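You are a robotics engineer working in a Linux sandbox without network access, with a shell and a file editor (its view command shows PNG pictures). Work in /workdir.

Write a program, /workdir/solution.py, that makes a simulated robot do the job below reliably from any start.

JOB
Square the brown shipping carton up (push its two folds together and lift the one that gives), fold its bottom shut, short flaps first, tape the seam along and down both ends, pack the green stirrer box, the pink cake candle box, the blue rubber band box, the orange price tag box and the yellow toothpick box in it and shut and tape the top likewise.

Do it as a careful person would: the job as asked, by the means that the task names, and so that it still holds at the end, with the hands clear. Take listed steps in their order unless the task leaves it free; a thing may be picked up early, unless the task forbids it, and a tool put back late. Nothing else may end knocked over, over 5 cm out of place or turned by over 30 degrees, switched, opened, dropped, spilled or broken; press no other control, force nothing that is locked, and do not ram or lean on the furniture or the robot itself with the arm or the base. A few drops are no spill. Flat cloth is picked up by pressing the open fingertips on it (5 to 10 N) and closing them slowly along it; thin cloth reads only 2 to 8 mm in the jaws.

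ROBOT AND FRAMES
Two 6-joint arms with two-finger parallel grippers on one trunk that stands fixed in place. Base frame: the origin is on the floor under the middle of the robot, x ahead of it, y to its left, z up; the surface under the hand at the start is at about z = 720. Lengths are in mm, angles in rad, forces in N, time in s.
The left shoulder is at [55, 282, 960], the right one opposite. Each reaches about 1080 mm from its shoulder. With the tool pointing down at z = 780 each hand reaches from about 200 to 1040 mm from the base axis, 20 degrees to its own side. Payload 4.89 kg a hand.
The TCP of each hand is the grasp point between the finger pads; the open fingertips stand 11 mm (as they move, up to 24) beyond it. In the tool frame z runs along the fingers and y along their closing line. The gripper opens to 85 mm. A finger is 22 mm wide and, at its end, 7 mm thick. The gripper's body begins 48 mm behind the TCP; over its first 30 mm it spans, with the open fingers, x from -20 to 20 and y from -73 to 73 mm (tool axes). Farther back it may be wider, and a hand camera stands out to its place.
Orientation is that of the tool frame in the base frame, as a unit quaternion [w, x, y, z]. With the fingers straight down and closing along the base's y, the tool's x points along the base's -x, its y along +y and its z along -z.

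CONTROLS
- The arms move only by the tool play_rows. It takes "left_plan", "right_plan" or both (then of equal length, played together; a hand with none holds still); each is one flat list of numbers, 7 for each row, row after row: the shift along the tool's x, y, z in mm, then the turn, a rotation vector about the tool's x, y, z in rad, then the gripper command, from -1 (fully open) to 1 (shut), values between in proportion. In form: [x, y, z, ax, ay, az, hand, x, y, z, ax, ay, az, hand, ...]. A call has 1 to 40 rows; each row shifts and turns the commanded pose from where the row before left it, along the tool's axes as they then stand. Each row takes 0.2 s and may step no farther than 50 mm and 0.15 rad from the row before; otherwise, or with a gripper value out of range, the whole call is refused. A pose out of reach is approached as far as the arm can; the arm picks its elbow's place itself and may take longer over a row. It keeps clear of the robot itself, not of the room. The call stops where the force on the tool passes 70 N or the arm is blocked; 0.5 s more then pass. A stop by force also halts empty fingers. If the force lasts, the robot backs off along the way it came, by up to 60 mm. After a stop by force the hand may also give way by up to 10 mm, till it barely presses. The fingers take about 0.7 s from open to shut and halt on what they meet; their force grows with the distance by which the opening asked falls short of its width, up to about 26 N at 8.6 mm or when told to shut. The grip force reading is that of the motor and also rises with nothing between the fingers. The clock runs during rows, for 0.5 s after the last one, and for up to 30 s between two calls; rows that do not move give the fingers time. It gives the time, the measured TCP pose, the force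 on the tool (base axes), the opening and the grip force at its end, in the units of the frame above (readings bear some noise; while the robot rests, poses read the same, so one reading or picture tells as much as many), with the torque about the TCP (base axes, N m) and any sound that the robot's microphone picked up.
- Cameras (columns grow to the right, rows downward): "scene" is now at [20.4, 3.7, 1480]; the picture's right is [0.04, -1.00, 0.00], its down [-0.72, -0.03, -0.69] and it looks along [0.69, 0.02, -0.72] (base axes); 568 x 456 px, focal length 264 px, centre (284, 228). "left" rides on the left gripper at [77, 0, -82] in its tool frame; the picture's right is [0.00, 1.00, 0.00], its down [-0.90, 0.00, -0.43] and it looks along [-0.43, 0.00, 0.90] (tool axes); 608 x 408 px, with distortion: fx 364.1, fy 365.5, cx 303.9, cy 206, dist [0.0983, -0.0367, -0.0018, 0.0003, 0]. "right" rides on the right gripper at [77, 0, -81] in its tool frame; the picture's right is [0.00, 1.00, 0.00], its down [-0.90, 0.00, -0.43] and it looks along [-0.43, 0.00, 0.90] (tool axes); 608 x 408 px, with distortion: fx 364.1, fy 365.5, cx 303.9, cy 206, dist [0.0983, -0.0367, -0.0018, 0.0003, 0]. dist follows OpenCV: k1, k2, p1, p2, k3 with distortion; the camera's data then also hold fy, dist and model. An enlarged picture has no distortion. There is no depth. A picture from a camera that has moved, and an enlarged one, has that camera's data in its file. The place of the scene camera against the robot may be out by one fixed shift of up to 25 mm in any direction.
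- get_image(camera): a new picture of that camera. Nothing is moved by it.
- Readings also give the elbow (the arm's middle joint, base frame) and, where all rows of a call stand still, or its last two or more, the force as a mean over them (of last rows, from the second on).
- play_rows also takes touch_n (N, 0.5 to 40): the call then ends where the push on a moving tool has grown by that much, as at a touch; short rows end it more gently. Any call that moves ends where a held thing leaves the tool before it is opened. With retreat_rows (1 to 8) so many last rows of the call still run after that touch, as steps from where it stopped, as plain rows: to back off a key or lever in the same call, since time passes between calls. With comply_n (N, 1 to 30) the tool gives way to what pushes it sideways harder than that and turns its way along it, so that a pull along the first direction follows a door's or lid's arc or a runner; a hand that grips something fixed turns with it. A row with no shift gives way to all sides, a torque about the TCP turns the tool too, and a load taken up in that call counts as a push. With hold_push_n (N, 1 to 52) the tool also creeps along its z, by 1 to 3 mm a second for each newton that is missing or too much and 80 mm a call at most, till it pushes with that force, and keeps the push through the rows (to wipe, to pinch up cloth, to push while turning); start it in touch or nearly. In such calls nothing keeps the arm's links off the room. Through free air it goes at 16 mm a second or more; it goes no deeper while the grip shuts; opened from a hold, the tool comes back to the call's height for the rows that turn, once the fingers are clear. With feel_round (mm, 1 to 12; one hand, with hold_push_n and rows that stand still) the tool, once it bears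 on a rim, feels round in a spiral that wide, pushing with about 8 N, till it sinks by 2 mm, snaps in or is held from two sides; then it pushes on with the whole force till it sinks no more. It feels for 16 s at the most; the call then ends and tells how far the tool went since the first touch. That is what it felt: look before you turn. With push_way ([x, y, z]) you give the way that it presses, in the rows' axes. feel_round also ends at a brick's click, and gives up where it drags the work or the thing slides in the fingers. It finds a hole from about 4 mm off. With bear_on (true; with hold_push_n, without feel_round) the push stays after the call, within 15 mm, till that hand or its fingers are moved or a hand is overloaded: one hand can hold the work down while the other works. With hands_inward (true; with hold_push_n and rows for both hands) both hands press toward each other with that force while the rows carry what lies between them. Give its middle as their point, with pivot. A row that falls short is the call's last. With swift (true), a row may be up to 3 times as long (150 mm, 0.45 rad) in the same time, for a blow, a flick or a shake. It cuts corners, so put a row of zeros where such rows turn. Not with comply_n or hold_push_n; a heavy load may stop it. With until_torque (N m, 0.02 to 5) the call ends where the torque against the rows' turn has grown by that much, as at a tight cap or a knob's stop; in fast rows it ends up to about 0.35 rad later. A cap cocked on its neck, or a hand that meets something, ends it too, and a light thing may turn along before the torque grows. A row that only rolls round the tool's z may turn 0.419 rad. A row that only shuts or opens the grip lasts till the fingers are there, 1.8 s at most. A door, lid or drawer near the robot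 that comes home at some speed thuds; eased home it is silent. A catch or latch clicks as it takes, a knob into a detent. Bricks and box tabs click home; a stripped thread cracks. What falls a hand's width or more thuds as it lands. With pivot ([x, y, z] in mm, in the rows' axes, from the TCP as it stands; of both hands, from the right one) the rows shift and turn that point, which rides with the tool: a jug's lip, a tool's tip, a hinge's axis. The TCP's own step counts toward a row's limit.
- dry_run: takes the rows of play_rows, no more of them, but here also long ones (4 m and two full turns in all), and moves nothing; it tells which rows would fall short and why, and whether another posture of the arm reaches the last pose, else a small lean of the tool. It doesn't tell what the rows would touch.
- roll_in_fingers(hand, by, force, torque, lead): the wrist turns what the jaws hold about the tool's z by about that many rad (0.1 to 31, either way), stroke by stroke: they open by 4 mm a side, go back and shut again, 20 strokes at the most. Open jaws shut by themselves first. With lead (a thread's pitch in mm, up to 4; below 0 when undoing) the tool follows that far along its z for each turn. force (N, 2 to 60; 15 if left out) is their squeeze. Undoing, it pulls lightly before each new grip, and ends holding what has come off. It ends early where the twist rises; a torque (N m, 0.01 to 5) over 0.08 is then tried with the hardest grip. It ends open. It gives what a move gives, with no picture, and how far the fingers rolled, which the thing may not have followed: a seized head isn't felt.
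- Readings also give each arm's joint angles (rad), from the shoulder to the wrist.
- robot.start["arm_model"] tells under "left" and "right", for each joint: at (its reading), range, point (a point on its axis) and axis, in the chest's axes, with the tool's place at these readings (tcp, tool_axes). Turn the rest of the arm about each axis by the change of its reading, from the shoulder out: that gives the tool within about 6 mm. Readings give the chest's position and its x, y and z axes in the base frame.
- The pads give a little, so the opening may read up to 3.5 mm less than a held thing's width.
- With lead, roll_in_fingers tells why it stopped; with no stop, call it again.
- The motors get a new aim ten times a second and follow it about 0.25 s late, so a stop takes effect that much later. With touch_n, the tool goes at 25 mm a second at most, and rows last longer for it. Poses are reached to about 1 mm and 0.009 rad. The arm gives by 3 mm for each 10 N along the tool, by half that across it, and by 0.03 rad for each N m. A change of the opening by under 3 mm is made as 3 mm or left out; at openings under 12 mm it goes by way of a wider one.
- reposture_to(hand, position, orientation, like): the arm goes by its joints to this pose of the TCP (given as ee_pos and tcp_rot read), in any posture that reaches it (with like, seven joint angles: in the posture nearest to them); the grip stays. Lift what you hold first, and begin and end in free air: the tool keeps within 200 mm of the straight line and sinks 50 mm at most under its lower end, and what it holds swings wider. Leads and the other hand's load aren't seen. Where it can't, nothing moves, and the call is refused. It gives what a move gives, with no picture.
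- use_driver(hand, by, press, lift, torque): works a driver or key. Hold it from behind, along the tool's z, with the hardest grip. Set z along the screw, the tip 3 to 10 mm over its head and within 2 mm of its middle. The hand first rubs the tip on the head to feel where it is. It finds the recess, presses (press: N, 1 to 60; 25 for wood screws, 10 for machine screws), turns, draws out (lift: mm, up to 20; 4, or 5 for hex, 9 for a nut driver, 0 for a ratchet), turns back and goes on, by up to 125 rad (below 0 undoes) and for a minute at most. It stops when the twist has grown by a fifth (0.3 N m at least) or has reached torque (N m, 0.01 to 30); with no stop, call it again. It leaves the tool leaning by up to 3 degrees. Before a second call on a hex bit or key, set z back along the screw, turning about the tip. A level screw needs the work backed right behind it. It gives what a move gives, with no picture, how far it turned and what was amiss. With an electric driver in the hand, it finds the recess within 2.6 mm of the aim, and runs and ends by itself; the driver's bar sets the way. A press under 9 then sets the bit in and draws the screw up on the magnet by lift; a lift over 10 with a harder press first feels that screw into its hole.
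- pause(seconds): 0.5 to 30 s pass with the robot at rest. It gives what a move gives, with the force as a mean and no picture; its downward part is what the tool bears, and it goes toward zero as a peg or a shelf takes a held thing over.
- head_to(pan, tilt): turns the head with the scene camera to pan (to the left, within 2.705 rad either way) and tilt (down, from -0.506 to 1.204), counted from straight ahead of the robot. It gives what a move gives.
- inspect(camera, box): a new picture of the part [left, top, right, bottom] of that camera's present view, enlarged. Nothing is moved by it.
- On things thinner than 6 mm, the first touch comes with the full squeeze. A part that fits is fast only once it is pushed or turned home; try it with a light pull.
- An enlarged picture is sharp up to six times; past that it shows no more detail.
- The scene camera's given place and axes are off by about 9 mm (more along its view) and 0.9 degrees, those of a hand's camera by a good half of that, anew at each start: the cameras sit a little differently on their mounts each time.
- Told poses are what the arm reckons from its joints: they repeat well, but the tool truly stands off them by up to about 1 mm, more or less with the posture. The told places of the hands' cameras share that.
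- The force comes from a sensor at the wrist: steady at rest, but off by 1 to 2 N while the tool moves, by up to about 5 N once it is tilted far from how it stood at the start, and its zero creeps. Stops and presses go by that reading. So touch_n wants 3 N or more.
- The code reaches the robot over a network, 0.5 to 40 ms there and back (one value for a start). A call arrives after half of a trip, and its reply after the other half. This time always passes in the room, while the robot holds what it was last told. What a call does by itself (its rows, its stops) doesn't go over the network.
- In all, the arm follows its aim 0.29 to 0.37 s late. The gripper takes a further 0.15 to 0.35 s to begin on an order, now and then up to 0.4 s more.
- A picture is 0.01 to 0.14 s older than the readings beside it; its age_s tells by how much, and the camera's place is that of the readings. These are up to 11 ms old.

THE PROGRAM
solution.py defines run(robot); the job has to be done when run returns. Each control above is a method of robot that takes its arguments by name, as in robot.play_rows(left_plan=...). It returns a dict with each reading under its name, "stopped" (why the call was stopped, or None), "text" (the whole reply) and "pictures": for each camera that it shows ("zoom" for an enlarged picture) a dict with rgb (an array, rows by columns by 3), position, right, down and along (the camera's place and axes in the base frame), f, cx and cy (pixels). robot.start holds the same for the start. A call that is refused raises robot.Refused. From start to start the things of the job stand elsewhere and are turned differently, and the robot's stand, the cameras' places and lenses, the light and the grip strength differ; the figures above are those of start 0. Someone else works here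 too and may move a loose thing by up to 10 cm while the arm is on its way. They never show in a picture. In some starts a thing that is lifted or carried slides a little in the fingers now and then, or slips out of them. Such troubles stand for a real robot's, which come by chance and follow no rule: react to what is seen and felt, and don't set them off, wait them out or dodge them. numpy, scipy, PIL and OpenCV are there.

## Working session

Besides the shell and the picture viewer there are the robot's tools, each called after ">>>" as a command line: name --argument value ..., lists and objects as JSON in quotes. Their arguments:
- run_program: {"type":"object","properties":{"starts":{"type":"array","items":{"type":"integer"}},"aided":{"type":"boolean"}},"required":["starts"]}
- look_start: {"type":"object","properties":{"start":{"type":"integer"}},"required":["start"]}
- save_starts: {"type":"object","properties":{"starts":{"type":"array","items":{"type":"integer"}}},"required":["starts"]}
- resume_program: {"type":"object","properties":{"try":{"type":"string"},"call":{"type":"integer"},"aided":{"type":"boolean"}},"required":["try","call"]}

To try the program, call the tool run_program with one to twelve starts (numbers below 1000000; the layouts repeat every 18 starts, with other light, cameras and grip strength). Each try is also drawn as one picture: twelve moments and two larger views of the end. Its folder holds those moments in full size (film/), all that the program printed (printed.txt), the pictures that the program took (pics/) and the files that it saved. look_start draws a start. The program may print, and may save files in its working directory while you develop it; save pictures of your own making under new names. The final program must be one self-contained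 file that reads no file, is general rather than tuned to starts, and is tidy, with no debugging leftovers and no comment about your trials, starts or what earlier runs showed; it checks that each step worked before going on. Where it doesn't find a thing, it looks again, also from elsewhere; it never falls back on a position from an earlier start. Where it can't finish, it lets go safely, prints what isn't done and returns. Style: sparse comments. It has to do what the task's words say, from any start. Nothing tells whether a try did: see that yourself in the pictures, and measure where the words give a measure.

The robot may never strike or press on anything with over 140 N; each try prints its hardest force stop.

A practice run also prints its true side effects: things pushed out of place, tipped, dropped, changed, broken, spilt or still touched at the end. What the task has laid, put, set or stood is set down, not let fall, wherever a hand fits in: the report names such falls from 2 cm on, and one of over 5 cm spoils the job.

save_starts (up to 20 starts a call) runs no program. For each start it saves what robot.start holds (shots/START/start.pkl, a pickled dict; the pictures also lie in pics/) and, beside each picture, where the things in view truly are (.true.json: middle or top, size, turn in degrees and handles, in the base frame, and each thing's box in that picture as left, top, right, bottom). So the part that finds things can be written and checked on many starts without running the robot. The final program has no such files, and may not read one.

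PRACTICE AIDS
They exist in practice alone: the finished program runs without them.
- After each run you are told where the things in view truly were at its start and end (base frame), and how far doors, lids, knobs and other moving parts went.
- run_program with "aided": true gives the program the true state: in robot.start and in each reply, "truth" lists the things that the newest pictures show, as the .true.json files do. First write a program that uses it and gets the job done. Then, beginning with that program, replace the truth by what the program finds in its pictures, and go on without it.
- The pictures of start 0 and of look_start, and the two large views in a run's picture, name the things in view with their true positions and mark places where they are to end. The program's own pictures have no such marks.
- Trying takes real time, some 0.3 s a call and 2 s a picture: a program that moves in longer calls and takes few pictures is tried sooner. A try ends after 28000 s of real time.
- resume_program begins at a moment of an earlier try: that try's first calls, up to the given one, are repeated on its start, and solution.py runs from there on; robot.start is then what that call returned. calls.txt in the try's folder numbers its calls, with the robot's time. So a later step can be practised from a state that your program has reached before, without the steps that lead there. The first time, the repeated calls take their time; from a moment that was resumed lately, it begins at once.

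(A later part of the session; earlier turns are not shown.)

View /tmp/m0.png

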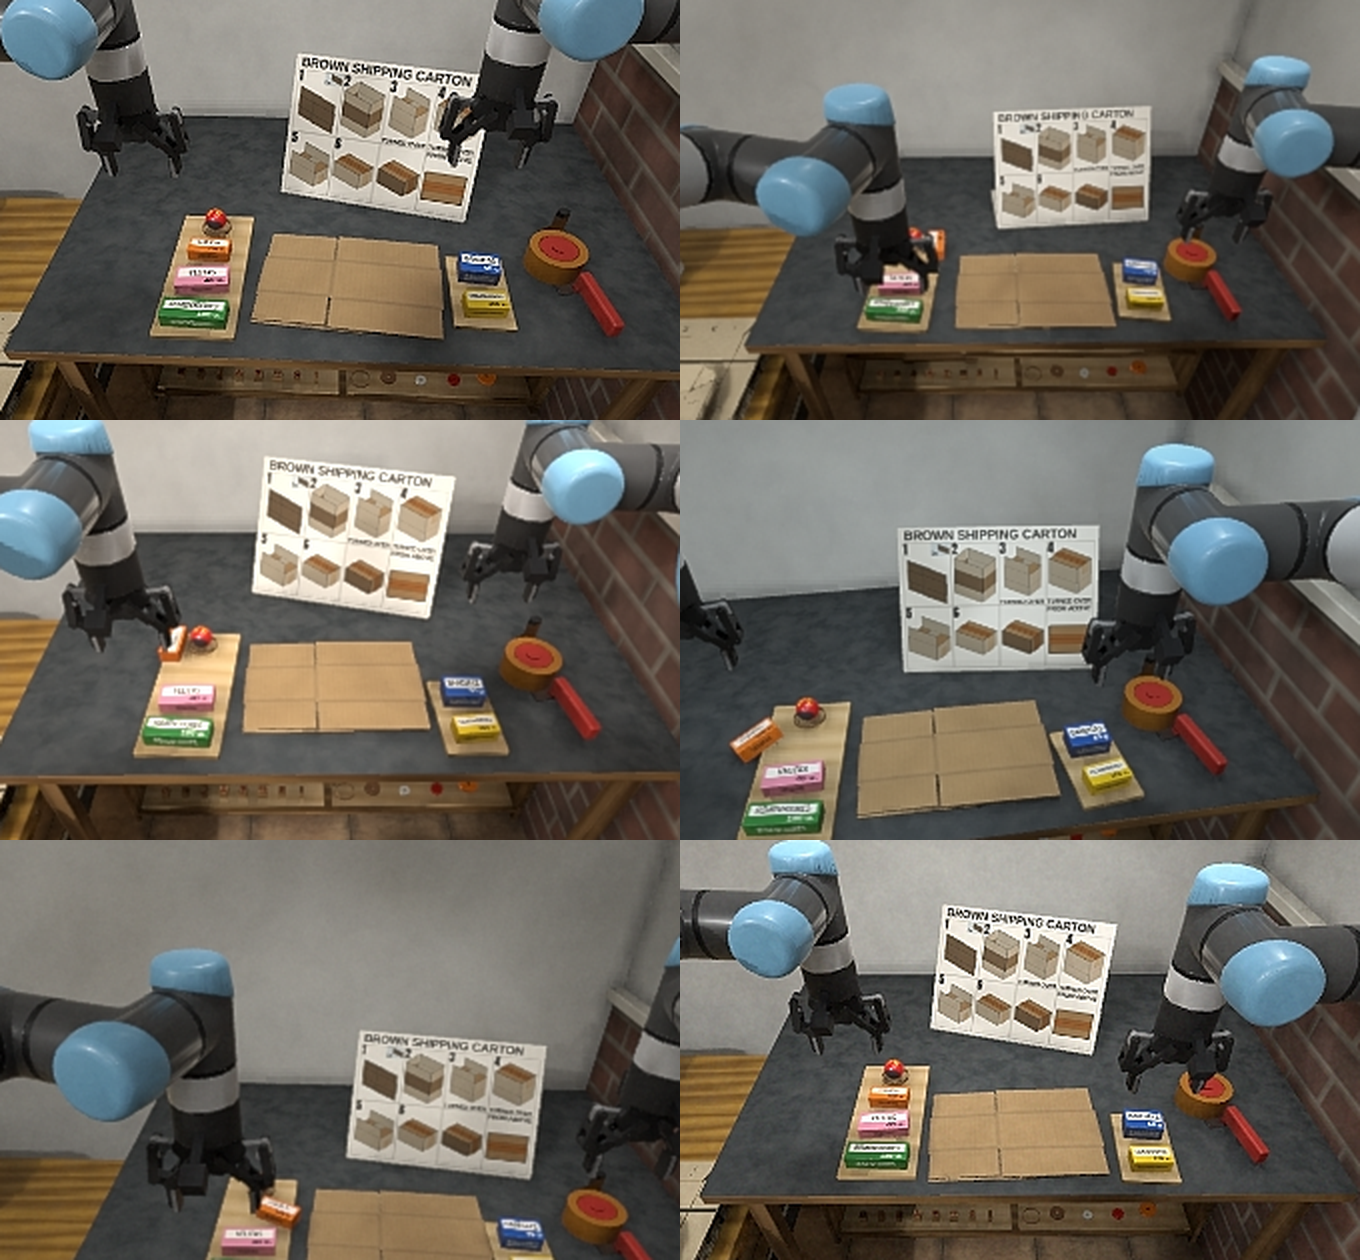

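View /tmp/m1.png

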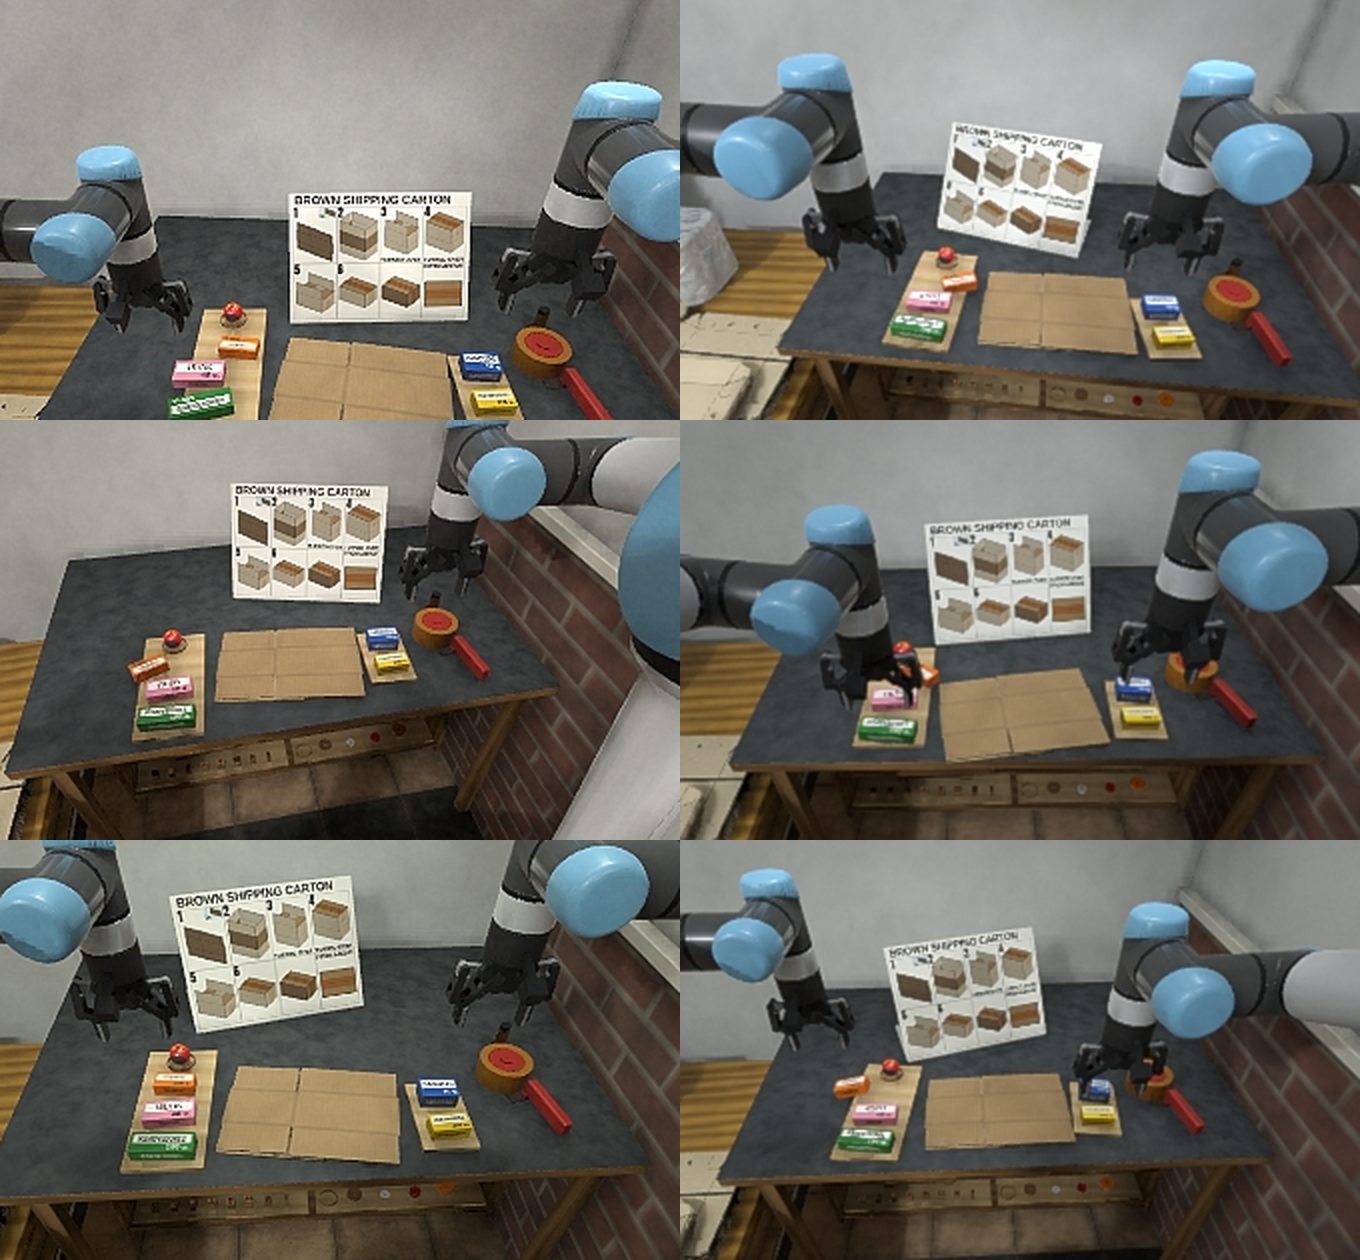

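View /tmp/m2.png

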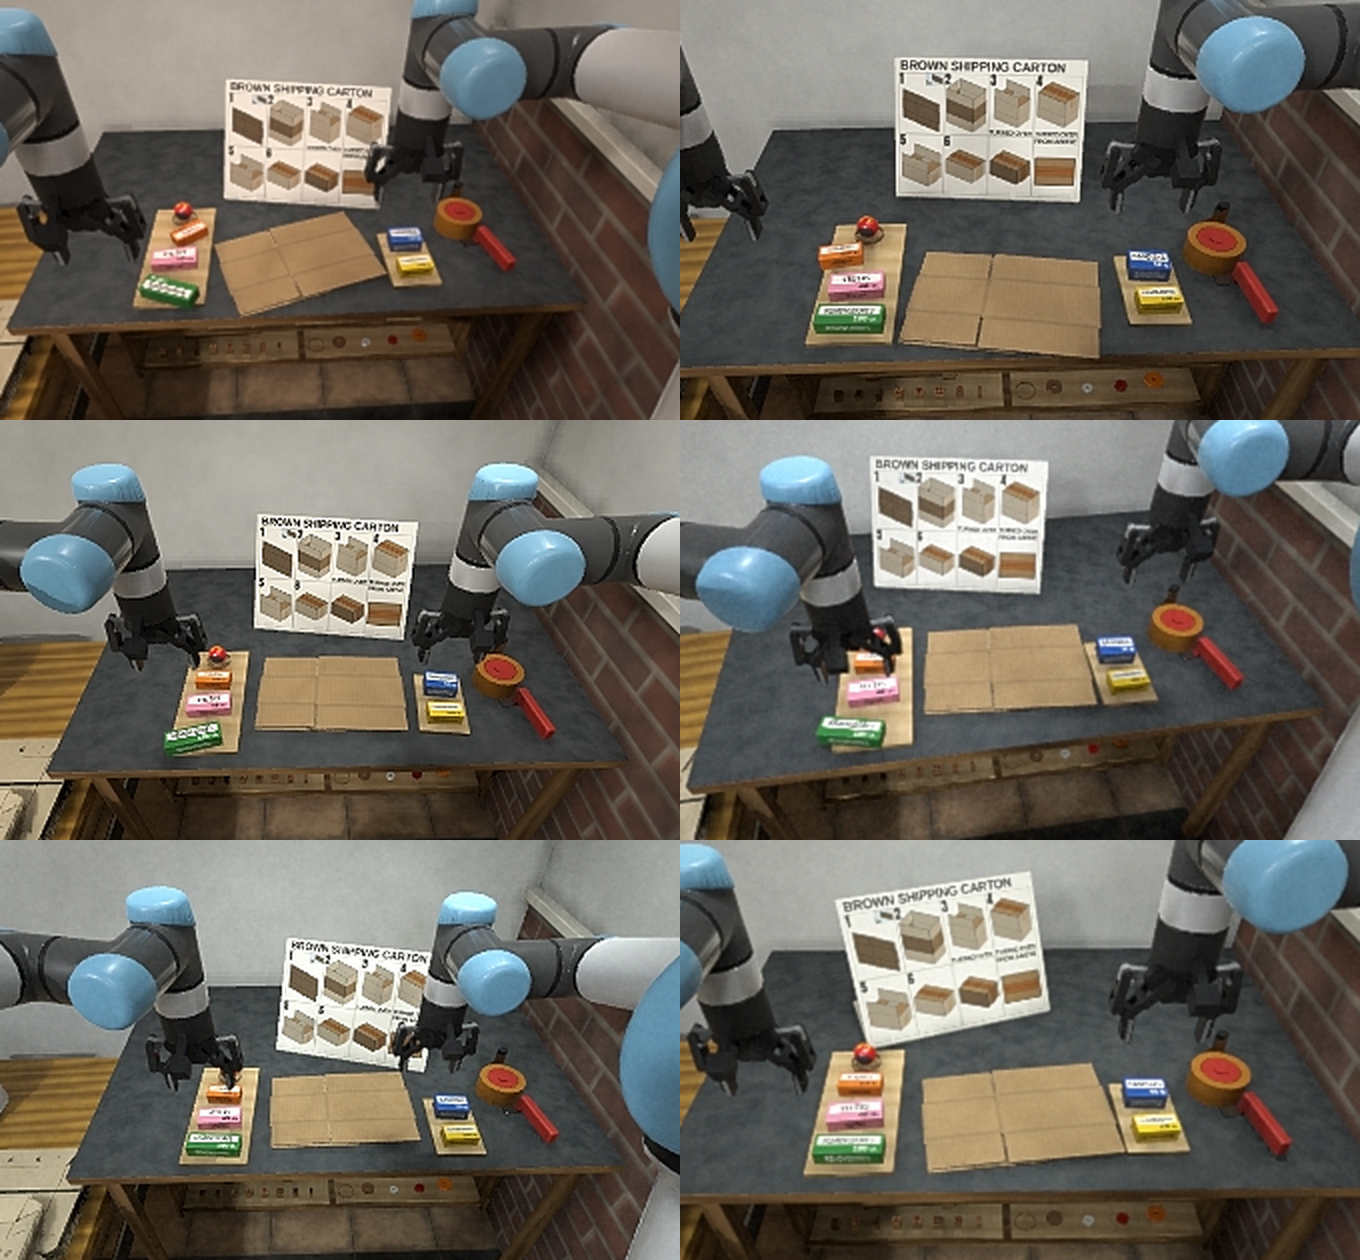

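```bash
cd /workdir; for n in "tape gun" "orange" "green" "pink" "blue" "yellow" "long goods" "short goods" "ball"; do echo "-- $n"; awk -v n="$n" '/^==/{s=$3} index($0,n){sub(/^ *[a-z ]*/,""); printf "%s: %s\n", s, $0}' /tmp/starts.txt | sed -E 's/\.0//g' | paste -sd' ' | fold -w 200; done; grep -h -o '"name": "[^"]*"' shots/*/pics/*.true.json | sort | uniq -c; grep -h -o '{"name": "red tape gun[^}]*}' shots/*/pics/*right.true.json | head -3
```

```text
-- tape gun
1: [843, -517, 749] [307, 125, 58] 3 2: [760, -473, 749] [307, 125, 58] 10 3: [753, -475, 749] [307, 125, 58] 10 4: [849, -576, 749] [307, 125, 58] 4 14: [748, -485, 749] [307, 125, 58] 8 15: [760, -5
73, 749] [307, 125, 58] 10 16: [804, -539, 749] [307, 125, 58] 10
-- orange
0: [792, 222, 746] [82, 40, 28] -93 1: [950, 115, 746] [82, 40, 28] 2 2: [862, 269, 746] [82, 40, 28] 177 3: [809, 297, 744] [82, 40, 28] -56 4: [875, 71, 746] [82, 40, 28] -115 5: [842, 222, 746] [82
, 40, 28] -93 6: [774, 188, 746] [82, 40, 28] 87 7: [826, 173, 746] [82, 40, 28] 111 8: [826, 216, 746] [82, 40, 28] 113 9: [897, 172, 746] [82, 40, 28] 52 10: [793, 223, 746] [82, 40, 28] -94 11: [86
1, 296, 744] [82, 40, 28] -93 12: [898, 199, 746] [82, 40, 28] 126 13: [897, 265, 746] [82, 40, 28] -80 14: [792, 222, 746] [82, 40, 28] -93 15: [789, 110, 746] [82, 40, 28] -95 16: [829, 174, 746] [8
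2, 40, 28] -95 17: [840, 221, 746] [82, 40, 28] -91
-- green
0: [625, 222, 747] [118, 45, 30] -92 1: [722, 189, 747] [118, 45, 30] -95 2: [623, 222, 747] [118, 45, 30] -94 3: [618, 225, 747] [118, 45, 30] -96 4: [709, 123, 747] [118, 45, 30] -94 5: [675, 222, 7
47] [118, 45, 30] -92 6: [615, 234, 747] [118, 45, 30] 109 7: [668, 237, 747] [118, 45, 30] -95 8: [661, 172, 747] [118, 45, 30] -95 9: [713, 224, 747] [118, 45, 30] -96 10: [626, 227, 747] [118, 45, 
30] -93 11: [672, 233, 747] [118, 45, 30] -99 12: [708, 220, 747] [118, 45, 30] 69 13: [725, 222, 747] [118, 45, 30] -92 14: [611, 241, 747] [118, 45, 30] -76 15: [609, 152, 747] [118, 45, 30] -104 16
: [662, 178, 747] [118, 45, 30] -94 17: [673, 216, 747] [118, 45, 30] -90
-- pink
0: [710, 222, 745] [100, 50, 26] -86 1: [807, 184, 745] [100, 50, 26] -89 2: [708, 219, 745] [100, 50, 26] -88 3: [702, 219, 745] [100, 50, 26] -90 4: [794, 120, 745] [100, 50, 26] -88 5: [760, 222, 7
45] [100, 50, 26] -86 6: [697, 256, 745] [100, 50, 26] -86 7: [753, 232, 745] [100, 50, 26] -89 8: [745, 168, 745] [100, 50, 26] -89 9: [810, 222, 745] [100, 50, 26] -86 10: [711, 225, 745] [100, 50, 
26] -87 11: [756, 223, 745] [100, 50, 26] -93 12: [810, 222, 745] [100, 50, 26] -86 13: [810, 222, 745] [100, 50, 26] -86 14: [710, 222, 745] [100, 50, 26] -86 15: [707, 113, 745] [100, 50, 26] -88 16
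: [747, 176, 745] [100, 50, 26] -88 17: [758, 218, 745] [100, 50, 26] -84
-- blue
0: [755, -306, 749] [75, 52, 34] -96 1: [836, -373, 749] [75, 52, 34] -100 2: [718, -304, 749] [75, 52, 34] -91 3: [711, -306, 749] [75, 52, 34] -87 4: [828, -400, 749] [75, 52, 34] -95 5: [753, -305,
 749] [75, 52, 34] -96 6: [747, -319, 749] [75, 52, 34] -90 7: [789, -304, 749] [75, 52, 34] -86 8: [816, -357, 749] [75, 52, 34] -97 9: [827, -320, 749] [75, 52, 34] -97 10: [735, -312, 749] [75, 52,
 34] -92 11: [810, -313, 749] [75, 52, 34] -100 12: [845, -316, 749] [75, 52, 34] -91 13: [840, -330, 749] [75, 52, 34] -95 14: [759, -325, 749] [75, 52, 34] -99 15: [745, -402, 749] [75, 52, 34] -95 
16: [764, -378, 749] [75, 52, 34] -95 17: [805, -317, 749] [75, 52, 34] -92
-- yellow
0: [665, -302, 747] [75, 42, 30] -90 1: [747, -362, 747] [75, 42, 30] -94 2: [628, -307, 747] [75, 42, 30] -85 3: [622, -316, 747] [75, 42, 30] -81 4: [739, -396, 747] [75, 42, 30] -89 5: [663, -301, 
747] [75, 42, 30] -90 6: [657, -324, 747] [75, 42, 30] -84 7: [699, -315, 747] [75, 42, 30] -80 8: [726, -352, 747] [75, 42, 30] -91 9: [737, -314, 747] [75, 42, 30] -91 10: [645, -313, 747] [75, 42, 
30] -86 11: [721, -302, 747] [75, 42, 30] -94 12: [755, -320, 747] [75, 42, 30] -85 13: [750, -327, 747] [75, 42, 30] -89 14: [670, -315, 747] [75, 42, 30] -93 15: [655, -398, 747] [75, 42, 30] -89 16
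: [674, -376, 747] [75, 42, 30] -89 17: [715, -319, 747] [75, 42, 30] -86
-- long goods
0: [750, 222, 730] [150, 330, 20] -90 2: [748, 217, 730] [150, 330, 20] -92 3: [742, 217, 730] [150, 330, 20] -94 4: [834, 118, 730] [150, 330, 20] -92 5: [800, 222, 730] [150, 330, 20] -90 6: [752, 2
11, 730] [150, 330, 20] -86 7: [793, 229, 730] [150, 330, 20] -93 9: [850, 222, 730] [150, 330, 20] -90 10: [751, 224, 730] [150, 330, 20] -91 11: [796, 218, 730] [150, 330, 20] -97 13: [850, 222, 730
] [150, 330, 20] -90 14: [750, 222, 730] [150, 330, 20] -90 15: [747, 112, 730] [150, 330, 20] -92 16: [787, 175, 730] [150, 330, 20] -92 17: [798, 220, 730] [150, 330, 20] -88
-- short goods
0: [713, -304, 726] [110, 180, 12] -93 1: [795, -368, 726] [110, 180, 12] -97 2: [676, -306, 726] [110, 180, 12] -88 3: [670, -311, 726] [110, 180, 12] -84 4: [787, -398, 726] [110, 180, 12] -92 5: [7
11, -303, 726] [110, 180, 12] -93 6: [705, -321, 726] [110, 180, 12] -87 7: [747, -309, 726] [110, 180, 12] -83 8: [774, -355, 726] [110, 180, 12] -94 9: [785, -317, 726] [110, 180, 12] -94 10: [693, 
-313, 726] [110, 180, 12] -89 11: [768, -308, 726] [110, 180, 12] -97 12: [803, -318, 726] [110, 180, 12] -88 13: [798, -329, 726] [110, 180, 12] -92 14: [717, -320, 726] [110, 180, 12] -96 15: [703, 
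-401, 726] [110, 180, 12] -92 16: [722, -377, 726] [110, 180, 12] -92 17: [763, -318, 726] [110, 180, 12] -89
-- ball
0: [875, 222, 754] [45, 45, 45] -90 3: [867, 208, 754] [45, 45, 45] -94 5: [925, 222, 754] [45, 45, 45] -90 6: [877, 219, 754] [45, 45, 45] -86 10: [876, 221, 754] [45, 45, 45] -91 11: [920, 204, 754]
 [45, 45, 45] -97 17: [923, 224, 754] [45, 45, 45] -88
     54 "name": "blue rubber band box"
     54 "name": "brown shipping carton back bottom flap"
     18 "name": "brown shipping carton back top flap"
     45 "name": "brown shipping carton back wall"
     36 "name": "brown shipping carton front bottom flap"
      3 "name": "brown shipping carton front top flap"
     54 "name": "brown shipping carton inside"
     45 "name": "brown shipping carton left bottom flap"
      6 "name": "brown shipping carton left top flap"
     30 "name": "brown shipping carton left wall"
     39 "name": "brown shipping carton right bottom flap"
     12 "name": "brown shipping carton right top flap"
     27 "name": "brown shipping carton right wall"
     51 "name": "brown shipping carton"
     54 "name": "green stirrer box"
     21 "name": "lid front flap"
     45 "name": "long goods board"
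     54 "name": "orange price tag box"
     54 "name": "pink cake candle box"
     21 "name": "red tape gun"
     21 "name": "rubber ball"
     54 "name": "short goods board"
     54 "name": "yellow toothpick box"
{"name": "red tape gun", "centre": [843.0, -517.0, 749.0], "size": [307.0, 125.0, 58.0], "yaw": 3.0, "tilt": 0, "foot_top_z": [720.0, 778.0], "handles": [[750.0, -539.0, 749.0]], "box": [121, 125, 266, 412]}
{"name": "red tape gun", "centre": [748.0, -485.0, 749.0], "size": [307.0, 125.0, 58.0], "yaw": 8.0, "tilt": 0, "foot_top_z": [720.0, 778.0], "handles": [[658.0, -515.0, 749.0]], "box": [-7, 133, 162, 353]}
{"name": "red tape gun", "centre": [760.0, -573.0, 749.0], "size": [307.0, 125.0, 58.0], "yaw": 10.0, "tilt": 0, "foot_top_z": [720.0, 778.0], "handles": [[671.0, -606.0, 749.0]], "box": [26, 89, 205, 312]}
```

```bash
cd /workdir; python3 - <<'E'
import json,glob
seen={}
for s in range(18):
  for c in ['scene','left','right']:
    for t in json.load(open(f'shots/{s}/pics/000_{c}.true.json'))['things']:
        if 'moves' in t and t['name'] not in seen or (s==2 and 'moves' in t):
            seen[t['name']]=(s,t)
for k,v in seen.items(): print(v)
E
mkdir -p dev; cat > solution.py <<'E'
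import numpy as np, time
from scipy.spatial.transform import Rotation as Rot
def q2R(q): return Rot.from_quat([q[1],q[2],q[3],q[0]]).as_matrix()
DOWN=np.diag([-1.,1,-1])
def Rz(a): return Rot.from_euler('z',a,degrees=True).as_matrix()
def Ry(a): return Rot.from_euler('y',a,degrees=True).as_matrix()
def Rx(a): return Rot.from_euler('x',a,degrees=True).as_matrix()
def run(robot):
    st={'r':robot.start}
    def go(h,p,R,g=-1):
        r=st['r']; p0=np.array(r[h+'_ee_pos']); R0=q2R(r[h+'_tcp_rot'])
        w=Rot.from_matrix(R0.T@R).as_rotvec(); d=np.array(p)-p0
        n=int(max(np.linalg.norm(d)/35,np.linalg.norm(w)/0.12))+1
        rows=[];Rc=R0
        for i in range(n):
            rows+=list(Rc.T@d/n)+list(w/n)+[g]; Rc=Rc@Rot.from_rotvec(w/n).as_matrix()
        t=time.time()
        st['r']=robot.play_rows(**{h+'_plan':[float(x) for x in rows]})
        print(n,time.time()-t,st['r']['stopped'],list(st['r']['pictures'].keys()))
        print(st['r']['text'])
    print([m for m in dir(robot) if m[0]!='_'])
    go('right',[700,-480,1000],DOWN)
    go('left',[600,400,1000],DOWN)
    r=robot.inspect(camera='scene',box=[270,110,375,205]); print(r['text'])
    r=robot.inspect(camera='scene',box=[380,180,470,270])
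    r=robot.get_image(camera='right'); print(r['text'], r.keys())
    go('right',[720,-480,900],DOWN)
    r=robot.get_image(camera='right')
    go('right',[820,-470,850],DOWN)
    r=robot.get_image(camera='right')
    go('right',[820,-470,870],Rz(90)@DOWN)
    r=robot.get_image(camera='right')
    go('right',[820,-470,870],DOWN)
    go('right',[820,-470,870],Rz(-90)@DOWN)
    r=robot.get_image(camera='right')
    go('right',[820,-470,900],DOWN)
    go('right',[750,-120,950],Ry(-35)@DOWN)
    r=robot.get_image(camera='right')
E
```

```text
(2, {'name': 'brown shipping carton right bottom flap', 'centre': [680.0, -166.0, 724.0], 'handles': [[653.0, -143.0, 723.0]], 'moves': 'turns', 'axis': [0.0, 1.0, -0.03], 'pivot': [716.0, -166.0, 724.0], 'now': -0.0, 'shut_open': [90.0, 0.0], 'box': [419, 2, 437, 100]})
(2, {'name': 'brown shipping carton back wall', 'centre': [762.0, -131.0, 731.0], 'moves': 'turns', 'axis': [-1.0, 0.0, 0.0], 'pivot': [762.0, -236.0, 729.0], 'now': 178.0, 'shut_open': [90.0, 0.0], 'box': [398, 96, 615, 221]})
(2, {'name': 'brown shipping carton back bottom flap', 'centre': [676.0, -131.0, 731.0], 'handles': [[649.0, -164.0, 731.0]], 'moves': 'turns', 'axis': [0.0, -1.0, 0.0], 'pivot': [712.0, -131.0, 731.0], 'now': 0.0, 'shut_open': [90.0, 0.0], 'box': [420, -7, 618, 106]})
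(2, {'name': 'brown shipping carton back top flap', 'centre': [849.0, -131.0, 731.0], 'handles': [[876.0, -131.0, 731.0]], 'moves': 'turns', 'axis': [0.0, 1.0, 0.0], 'pivot': [813.0, -131.0, 731.0], 'now': 0.0, 'shut_open': [90.0, 0.0], 'box': [392, 218, 614, 288]})
(0, {'name': 'brown shipping carton left bottom flap', 'centre': [661.0, 53.0, 728.0], 'handles': [[631.0, 33.0, 729.0]], 'moves': 'turns', 'axis': [-0.1, -0.99, 0.03], 'pivot': [696.0, 49.0, 728.0], 'now': 0.0, 'shut_open': [90.0, 0.0], 'box': [256, 235, 294, 253]})
(0, {'name': 'brown shipping carton left wall', 'centre': [743.0, 45.0, 728.0], 'moves': 'turns', 'axis': [-1.0, 0.1, 0.0], 'pivot': [736.0, -25.0, 729.0], 'now': 2.0, 'shut_open': [90.0, 0.0], 'box': [259, 218, 297, 238]})
(2, {'name': 'brown shipping carton right wall', 'centre': [762.0, -166.0, 724.0], 'moves': 'turns', 'axis': [-1.0, 0.0, 0.0], 'pivot': [762.0, -96.0, 723.0], 'now': 2.0, 'shut_open': [90.0, 0.0], 'box': [397, 106, 415, 211]})
(1, {'name': 'brown shipping carton front bottom flap', 'centre': [722.0, -47.0, 722.0], 'handles': [[696.0, -12.0, 722.0]], 'moves': 'turns', 'axis': [0.02, 1.0, 0.0], 'pivot': [758.0, -47.0, 722.0], 'now': 0.0, 'shut_open': [90.0, 0.0], 'box': [268, 243, 315, 255]})
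(2, {'name': 'brown shipping carton right top flap', 'centre': [845.0, -166.0, 724.0], 'handles': [[872.0, -166.0, 724.0]], 'moves': 'turns', 'axis': [0.0, -1.0, 0.03], 'pivot': [809.0, -166.0, 724.0], 'now': -0.0, 'shut_open': [90.0, 0.0], 'box': [392, 219, 402, 275]})
(8, {'name': 'lid front flap', 'centre': [431.0, 592.0, 644.0], 'handles': [[432.0, 572.0, 650.0]], 'moves': 'turns', 'axis': [-1.0, -0.03, 0.0], 'pivot': [430.0, 621.0, 636.0], 'now': 16.5, 'shut_open': [74.0, 0.0], 'box': [93, 287, 120, 333]})
(9, {'name': 'brown shipping carton left top flap', 'centre': [852.0, 58.0, 728.0], 'handles': [[879.0, 61.0, 728.0]], 'moves': 'turns', 'axis': [-0.13, 0.99, -0.03], 'pivot': [816.0, 54.0, 728.0], 'now': 0.0, 'shut_open': [90.0, 0.0], 'box': [260, 219, 289, 232]})
(9, {'name': 'brown shipping carton front top flap', 'centre': [860.0, 24.0, 722.0], 'handles': [[887.0, 27.0, 722.0]], 'moves': 'turns', 'axis': [0.13, -0.99, 0.0], 'pivot': [825.0, 19.0, 722.0], 'now': 0.0, 'shut_open': [90.0, 0.0]})
```

>>> run_program --starts '[0]' --aided true

```text
start 0: the program ran to its end; ended at 23 s after 17 calls; force stops 0; side effects: none; picture: runs/002_start0/film.png
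truly, at the start (base frame, mm): brown shipping carton middle [739.0, 10.0, 722.0], turned -96.0 degrees; green stirrer box middle [625.0, 222.0, 747.0], turned -92.0 degrees; brown shipping carton inside top [695.0, 14.0, 793.0], turned -96.0 degrees; pink cake candle box middle [710.0, 222.0, 745.0], turned -86.0 degrees; blue rubber band box middle [755.0, -306.0, 749.0], turned -96.0 degrees; orange price tag box middle [792.0, 222.0, 746.0], turned -93.0 degrees; yellow toothpick box middle [665.0, -302.0, 747.0], turned -90.0 degrees; long goods board middle [750.0, 222.0, 730.0], turned -90.0 degrees; short goods board middle [713.0, -304.0, 726.0], turned -93.0 degrees; brown shipping carton right bottom flap middle [640.0, -156.0, 724.0], turned to -0.0 degrees (shut 90.0, open 0.0); brown shipping carton back wall middle [726.0, -129.0, 731.0], turned to 178.0 degrees (shut 90.0, open 0.0); brown shipping carton back bottom flap middle [640.0, -121.0, 731.0], turned to 0.0 degrees (shut 90.0, open 0.0); rubber ball middle [875.0, 222.0, 754.0], turned -90.0 degrees; brown shipping carton back top flap middle [812.0, -138.0, 731.0], turned to 0.0 degrees (shut 90.0, open 0.0); brown shipping carton left bottom flap middle [661.0, 53.0, 728.0], turned to 0.0 degrees (shut 90.0, open 0.0); brown shipping carton left wall middle [743.0, 45.0, 728.0], turned to 2.0 degrees (shut 90.0, open 0.0)
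truly, at the end (base frame, mm): brown shipping carton middle [739.0, 10.0, 722.0], turned -96.0 degrees; green stirrer box middle [625.0, 222.0, 747.0], turned -92.0 degrees; brown shipping carton inside top [695.0, 14.0, 793.0], turned -96.0 degrees; pink cake candle box middle [710.0, 222.0, 745.0], turned -86.0 degrees; blue rubber band box middle [755.0, -306.0, 749.0], turned -96.0 degrees; orange price tag box middle [792.0, 222.0, 746.0], turned -93.0 degrees; yellow toothpick box middle [665.0, -302.0, 747.0], turned -90.0 degrees; brown shipping carton back wall middle [726.0, -129.0, 731.0], turned to 178.0 degrees (shut 90.0, open 0.0); brown shipping carton back top flap middle [812.0, -138.0, 731.0], turned to 0.0 degrees (shut 90.0, open 0.0); brown shipping carton back bottom flap middle [640.0, -121.0, 731.0], turned to 0.0 degrees (shut 90.0, open 0.0); brown shipping carton front top flap middle [825.0, 2.0, 722.0], turned to 0.0 degrees (shut 90.0, open 0.0); brown shipping carton left wall middle [743.0, 45.0, 728.0], turned to 2.0 degrees (shut 90.0, open 0.0); brown shipping carton left top flap middle [825.0, 37.0, 728.0], turned to 0.0 degrees (shut 90.0, open 0.0); brown shipping carton front bottom flap middle [653.0, 18.0, 722.0], turned to 0.0 degrees (shut 90.0, open 0.0); short goods board middle [713.0, -304.0, 726.0], turned -93.0 degrees; brown shipping carton left bottom flap middle [661.0, 53.0, 728.0], turned to 0.0 degrees (shut 90.0, open 0.0)
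truly, parts that move: brown shipping carton right bottom flap turns from 90 (shut) to 0 (open) degrees: -0 at the start, -0 to -0 on the way, -0 at the end; brown shipping carton back wall turns from 90 (shut) to 0 (open) degrees: 178 at the start, 178 to 178 on the way, 178 at the end; brown shipping carton back bottom flap turns from 90 (shut) to 0 (open) degrees: 0 at the start, 0 to 0 on the way, 0 at the end; brown shipping carton back top flap turns from 90 (shut) to 0 (open) degrees: 0 at the start, 0 to 0 on the way, 0 at the end; brown shipping carton left bottom flap turns from 90 (shut) to 0 (open) degrees: 0 at the start, 0 to 0 on the way, 0 at the end; brown shipping carton left wall turns from 90 (shut) to 0 (open) degrees: 2 at the start, 2 to 2 on the way, 2 at the end; brown shipping carton front bottom flap turns from 90 (shut) to 0 (open) degrees: 0 at the start, 0 to 0 on the way, 0 at the end; brown shipping carton left top flap turns from 90 (shut) to 0 (open) degrees: 0 at the start, 0 to 0 on the way, 0 at the end
tilt: [0.035, 0.806]
14 5.786051273345947 None []
t: 17.0
left_ee_pos: [600.3, 399.7, 999.7]
left_tcp_rot: [0.0, 0.0, 1.0, 0.0]
left_contact_force: [0.9, 0.0, 0.6]
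left_moment: [-0.01, 0.15, 0.01]
left_finger_gap: 85.2
left_finger_force: 0.0
left_joint angles: [-0.213, 0.136, 0.0, 1.799, 1.934, 1.571, -0.213]
left_elbow: [118.0, 425.0, 1381.0]
right_ee_pos: [819.7, -470.5, 870.1]
right_tcp_rot: [0.0, 0.708, 0.706, 0.0]
right_contact_force: [0.5, 0.4, -0.1]
right_moment: [-0.07, 0.07, 0.01]
right_finger_gap: 85.2
right_finger_force: 0.0
right_joint angles: [-0.243, 0.754, 0.0, 1.23, 1.984, 1.571, 1.33]
right_elbow: [344.1, -483.1, 1269.9]
right joints allow a turn about the tool's z of: [1.571, -4.363]
chest position: [0.0, 0.0, 960.1]
chest axes: [[1.0, 0.0, 0.0], [0.0, 1.0, 0.0], [0.0, 0.0, 1.0]]
head pan, tilt: [0.035, 0.806]
14 5.337556600570679 None []
t: 20.5
left_ee_pos: [600.3, 399.7, 999.7]
left_tcp_rot: [0.0, 0.0, 1.0, 0.0]
left_contact_force: [0.7, 0.0, 0.6]
left_moment: [0.0, 0.11, 0.0]
left_finger_gap: 85.2
left_finger_force: 0.0
left_joint angles: [-0.213, 0.136, 0.0, 1.799, 1.934, 1.571, -0.213]
left_elbow: [118.0, 425.0, 1381.0]
right_ee_pos: [819.9, -470.4, 899.7]
right_tcp_rot: [-0.001, 0.0, 1.0, -0.002]
right_contact_force: [1.0, 0.6, -0.2]
right_moment: [-0.08, 0.14, -0.02]
right_finger_gap: 85.2
right_finger_force: 0.0
right_joint angles: [-0.243, 0.726, 0.0, 1.199, 1.923, 1.574, -0.243]
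right_elbow: [336.0, -480.9, 1278.0]
right joints allow a turn about the tool's z of: [3.316, -2.793]
chest position: [0.0, 0.0, 960.1]
chest axes: [[1.0, 0.0, 0.0], [0.0, 1.0, 0.0], [0.0, 0.0, 1.0]]
head pan, tilt: [0.035, 0.806]
11 4.894936561584473 None []
t: 23.3
left_ee_pos: [600.1, 399.8, 999.7]
left_tcp_rot: [0.0, 0.0, 1.0, 0.0]
left_contact_force: [0.6, -0.4, 0.4]
left_moment: [0.06, 0.09, 0.01]
left_finger_gap: 85.2
left_finger_force: 0.0
left_joint angles: [-0.213, 0.136, 0.0, 1.799, 1.934, 1.571, -0.213]
left_elbow: [118.0, 425.0, 1381.0]
right_ee_pos: [750.1, -120.8, 950.3]
right_tcp_rot: [0.297, 0.003, 0.955, 0.0]
right_contact_force: [0.3, -2.4, -1.5]
right_moment: [0.27, -0.07, 0.19]
right_finger_gap: 85.2
right_finger_force: 0.0
right_joint angles: [0.283, 0.531, 0.0, 1.676, 2.791, 1.731, 0.239]
right_elbow: [265.0, -353.0, 1326.9]
right joints allow a turn about the tool's z of: [2.793, -3.142]
chest position: [0.0, -0.1, 960.1]
chest axes: [[1.0, 0.0001, 0.0], [-0.0001, 1.0, 0.0001], [0.0, -0.0001, 1.0]]
head pan, tilt: [0.035, 0.806]
```

```bash
cd /workdir; ls -R runs/002_start0 | head -50; cat runs/002_start0/calls.txt; head -40 runs/002_start0/printed.txt; grep -A3 -n "dict_keys" runs/002_start0/printed.txt | cut -c1-600
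```

```text
runs/002_start0:
calls.txt
film
film.png
pics
printed.txt
solution.py

runs/002_start0/film:
00_0s.png
01_0s.png
02_5s.png
03_5s.png
04_5s.png
05_14s.png
06_14s.png
07_20s.png
08_20s.png
09_20s.png
10_23s.png
11_23s.png

runs/002_start0/pics:
000_left.json
000_left.png
000_right.json
000_right.png
000_scene.json
000_scene.png
003_zoom.json
003_zoom.png
004_zoom.json
004_zoom.png
005_right.json
005_right.png
008_right.json
008_right.png
010_right.json
010_right.png
012_right.json
012_right.png
016_right.json
016_right.png
020_right.json
020_right.png
1 2.2 s play_rows
2 3.9 s play_rows
3 3.9 s inspect
4 3.9 s inspect
5 4.0 s get_image
6 5.2 s play_rows
7 5.2 s get_image
8 6.6 s play_rows
9 6.7 s get_image
10 10.1 s play_rows
11 10.1 s get_image
12 13.6 s play_rows
13 17.0 s play_rows
14 17.0 s get_image
15 20.5 s play_rows
16 23.3 s play_rows
17 23.3 s get_image
['Refused', 'start']
8 3.4515633583068848 None []
t: 2.2
left_ee_pos: [671.6, 264.8, 1021.9]
left_tcp_rot: [0.0, 0.0, 1.0, 0.0]
left_contact_force: [-0.2, 0.4, 0.0]
left_moment: [-0.07, -0.02, 0.01]
left_finger_gap: 85.2
left_finger_force: 0.1
left_joint angles: [0.035, 0.328, 0.0, 1.496, 1.826, 1.571, 0.033]
left_elbow: [196.9, 408.1, 1362.0]
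right_ee_pos: [699.6, -480.6, 1000.3]
right_tcp_rot: [0.0, 0.0, 1.0, 0.001]
right_contact_force: [0.7, -0.1, 0.4]
right_moment: [0.0, 0.1, 0.0]
right_finger_gap: 85.2
right_finger_force: 0.0
right_joint angles: [-0.305, 0.37, 0.0, 1.496, 1.866, 1.569, -0.305]
right_elbow: [209.0, -459.1, 1355.8]
right joints allow a turn about the tool's z of: [3.316, -2.618]
chest position: [-0.1, 0.1, 960.1]
chest axes: [[1.0, -0.0001, 0.0001], [0.0001, 1.0, -0.0001], [-0.0001, 0.0001, 1.0]]
head pan, tilt: [0.035, 0.806]
5 2.605039596557617 None []
t: 3.9
left_ee_pos: [600.2, 400.0, 999.8]
left_tcp_rot: [0.001, 0.0, 1.0, -0.001]
left_contact_force: [0.3, -0.1, 0.1]
left_moment: [0.01, 0.05, 0.01]
left_finger_gap: 85.2
left_finger_force: 0.1
left_joint angles: [-0.215, 0.134, 0.0, 1.801, 1.936, 1.567, -0.216]
left_elbow: [116.9, 425.0, 1381.0]
right_ee_pos: [699.7, -480.3, 1000.2]
right_tcp_rot: [0.0, 0.0, 1.0, 0.0]
right_contact_force: [0.7, -0.2, -0.4]
right_moment: [0.02, 0.11, 0.0]
right_finger_gap: 85.2
right_finger_force: 0.0
right_joint angles: [-0.304, 0.368, 0.0, 1.497, 1.868, 1.571, -0.304]
47:taken dict_keys(['stopped', 'text', 'taken', 'truth', 'pictures'])
48-3 2.071483850479126 None []
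49-t: 5.2
50-left_ee_pos: [600.2, 399.9, 999.8]
```

View /workdir/runs/002_start0/film.png

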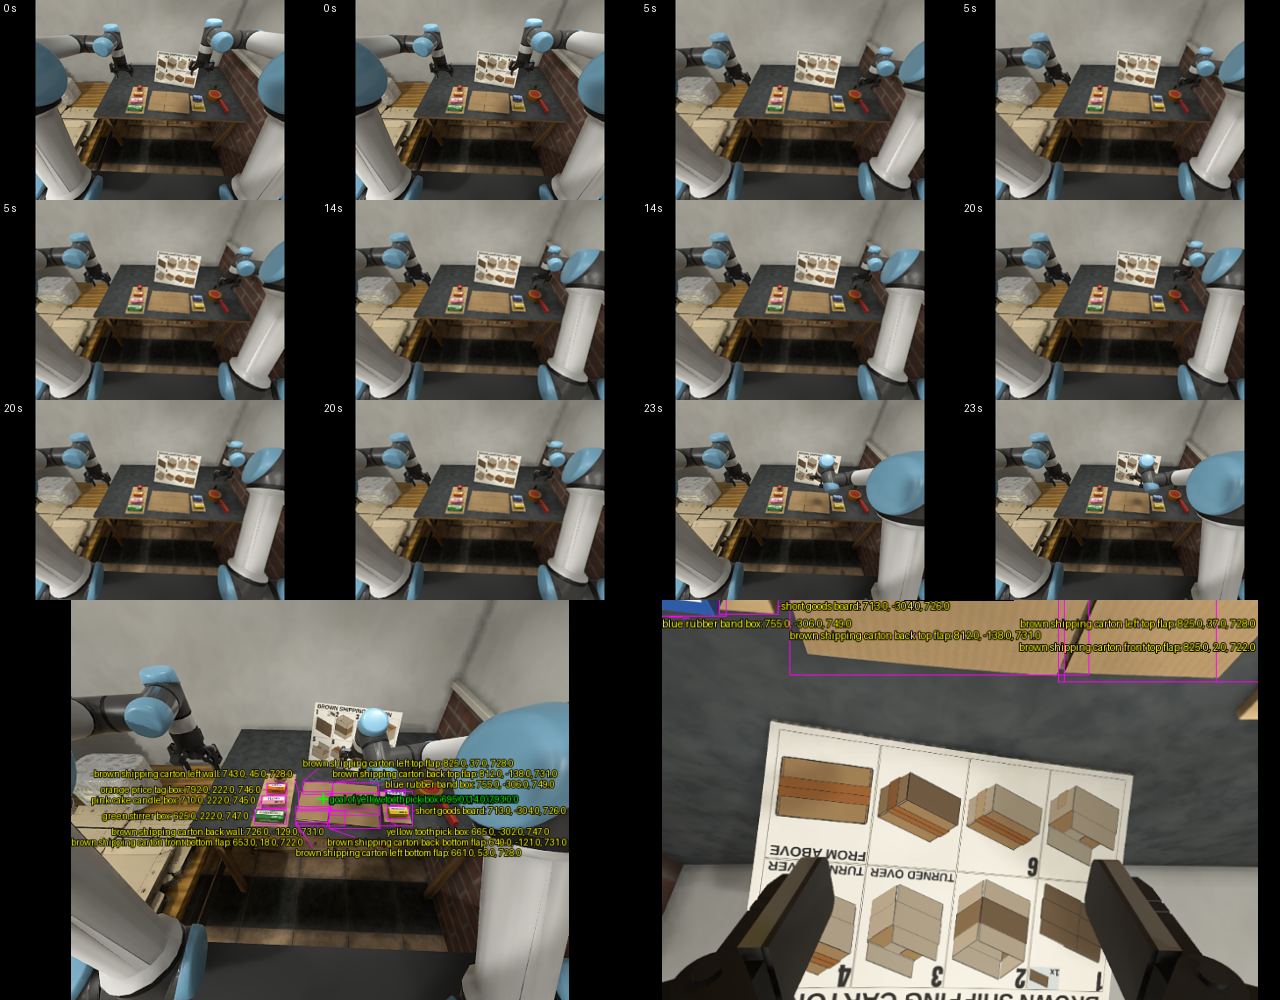

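View /workdir/runs/002_start0/pics/003_zoom.png

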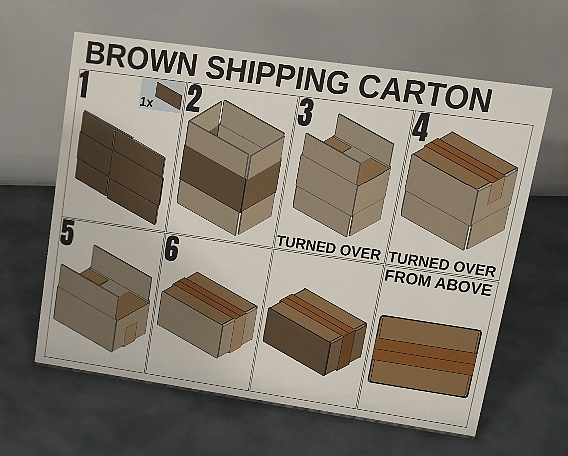

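```bash
cd /workdir; cat > dev/mont.py <<'E'
import sys
from PIL import Image, ImageDraw
# usage: mont.py out cols width files...
out,cols,w=sys.argv[1],int(sys.argv[2]),int(sys.argv[3]); fs=sys.argv[4:]
ims=[Image.open(f).convert('RGB') for f in fs]
ims=[i.resize((w,int(i.height*w/i.width)),Image.LANCZOS) for i in ims]
h=max(i.height for i in ims); rows=(len(ims)+cols-1)//cols
W=Image.new('RGB',(w*cols,h*rows))
for k,(i,f) in enumerate(zip(ims,fs)):
    ImageDraw.Draw(i).text((3,3),f.split('/')[-1][:-4],fill=(0,255,255))
    W.paste(i,((k%cols)*w,(k//cols)*h))
W.save(out)
E
cd runs/002_start0/pics; python3 ../../../dev/mont.py /tmp/m.png 2 700 004_zoom.png 005_right.png 008_right.png 010_right.png 012_right.png 016_right.png
```

```text
(no output)
```

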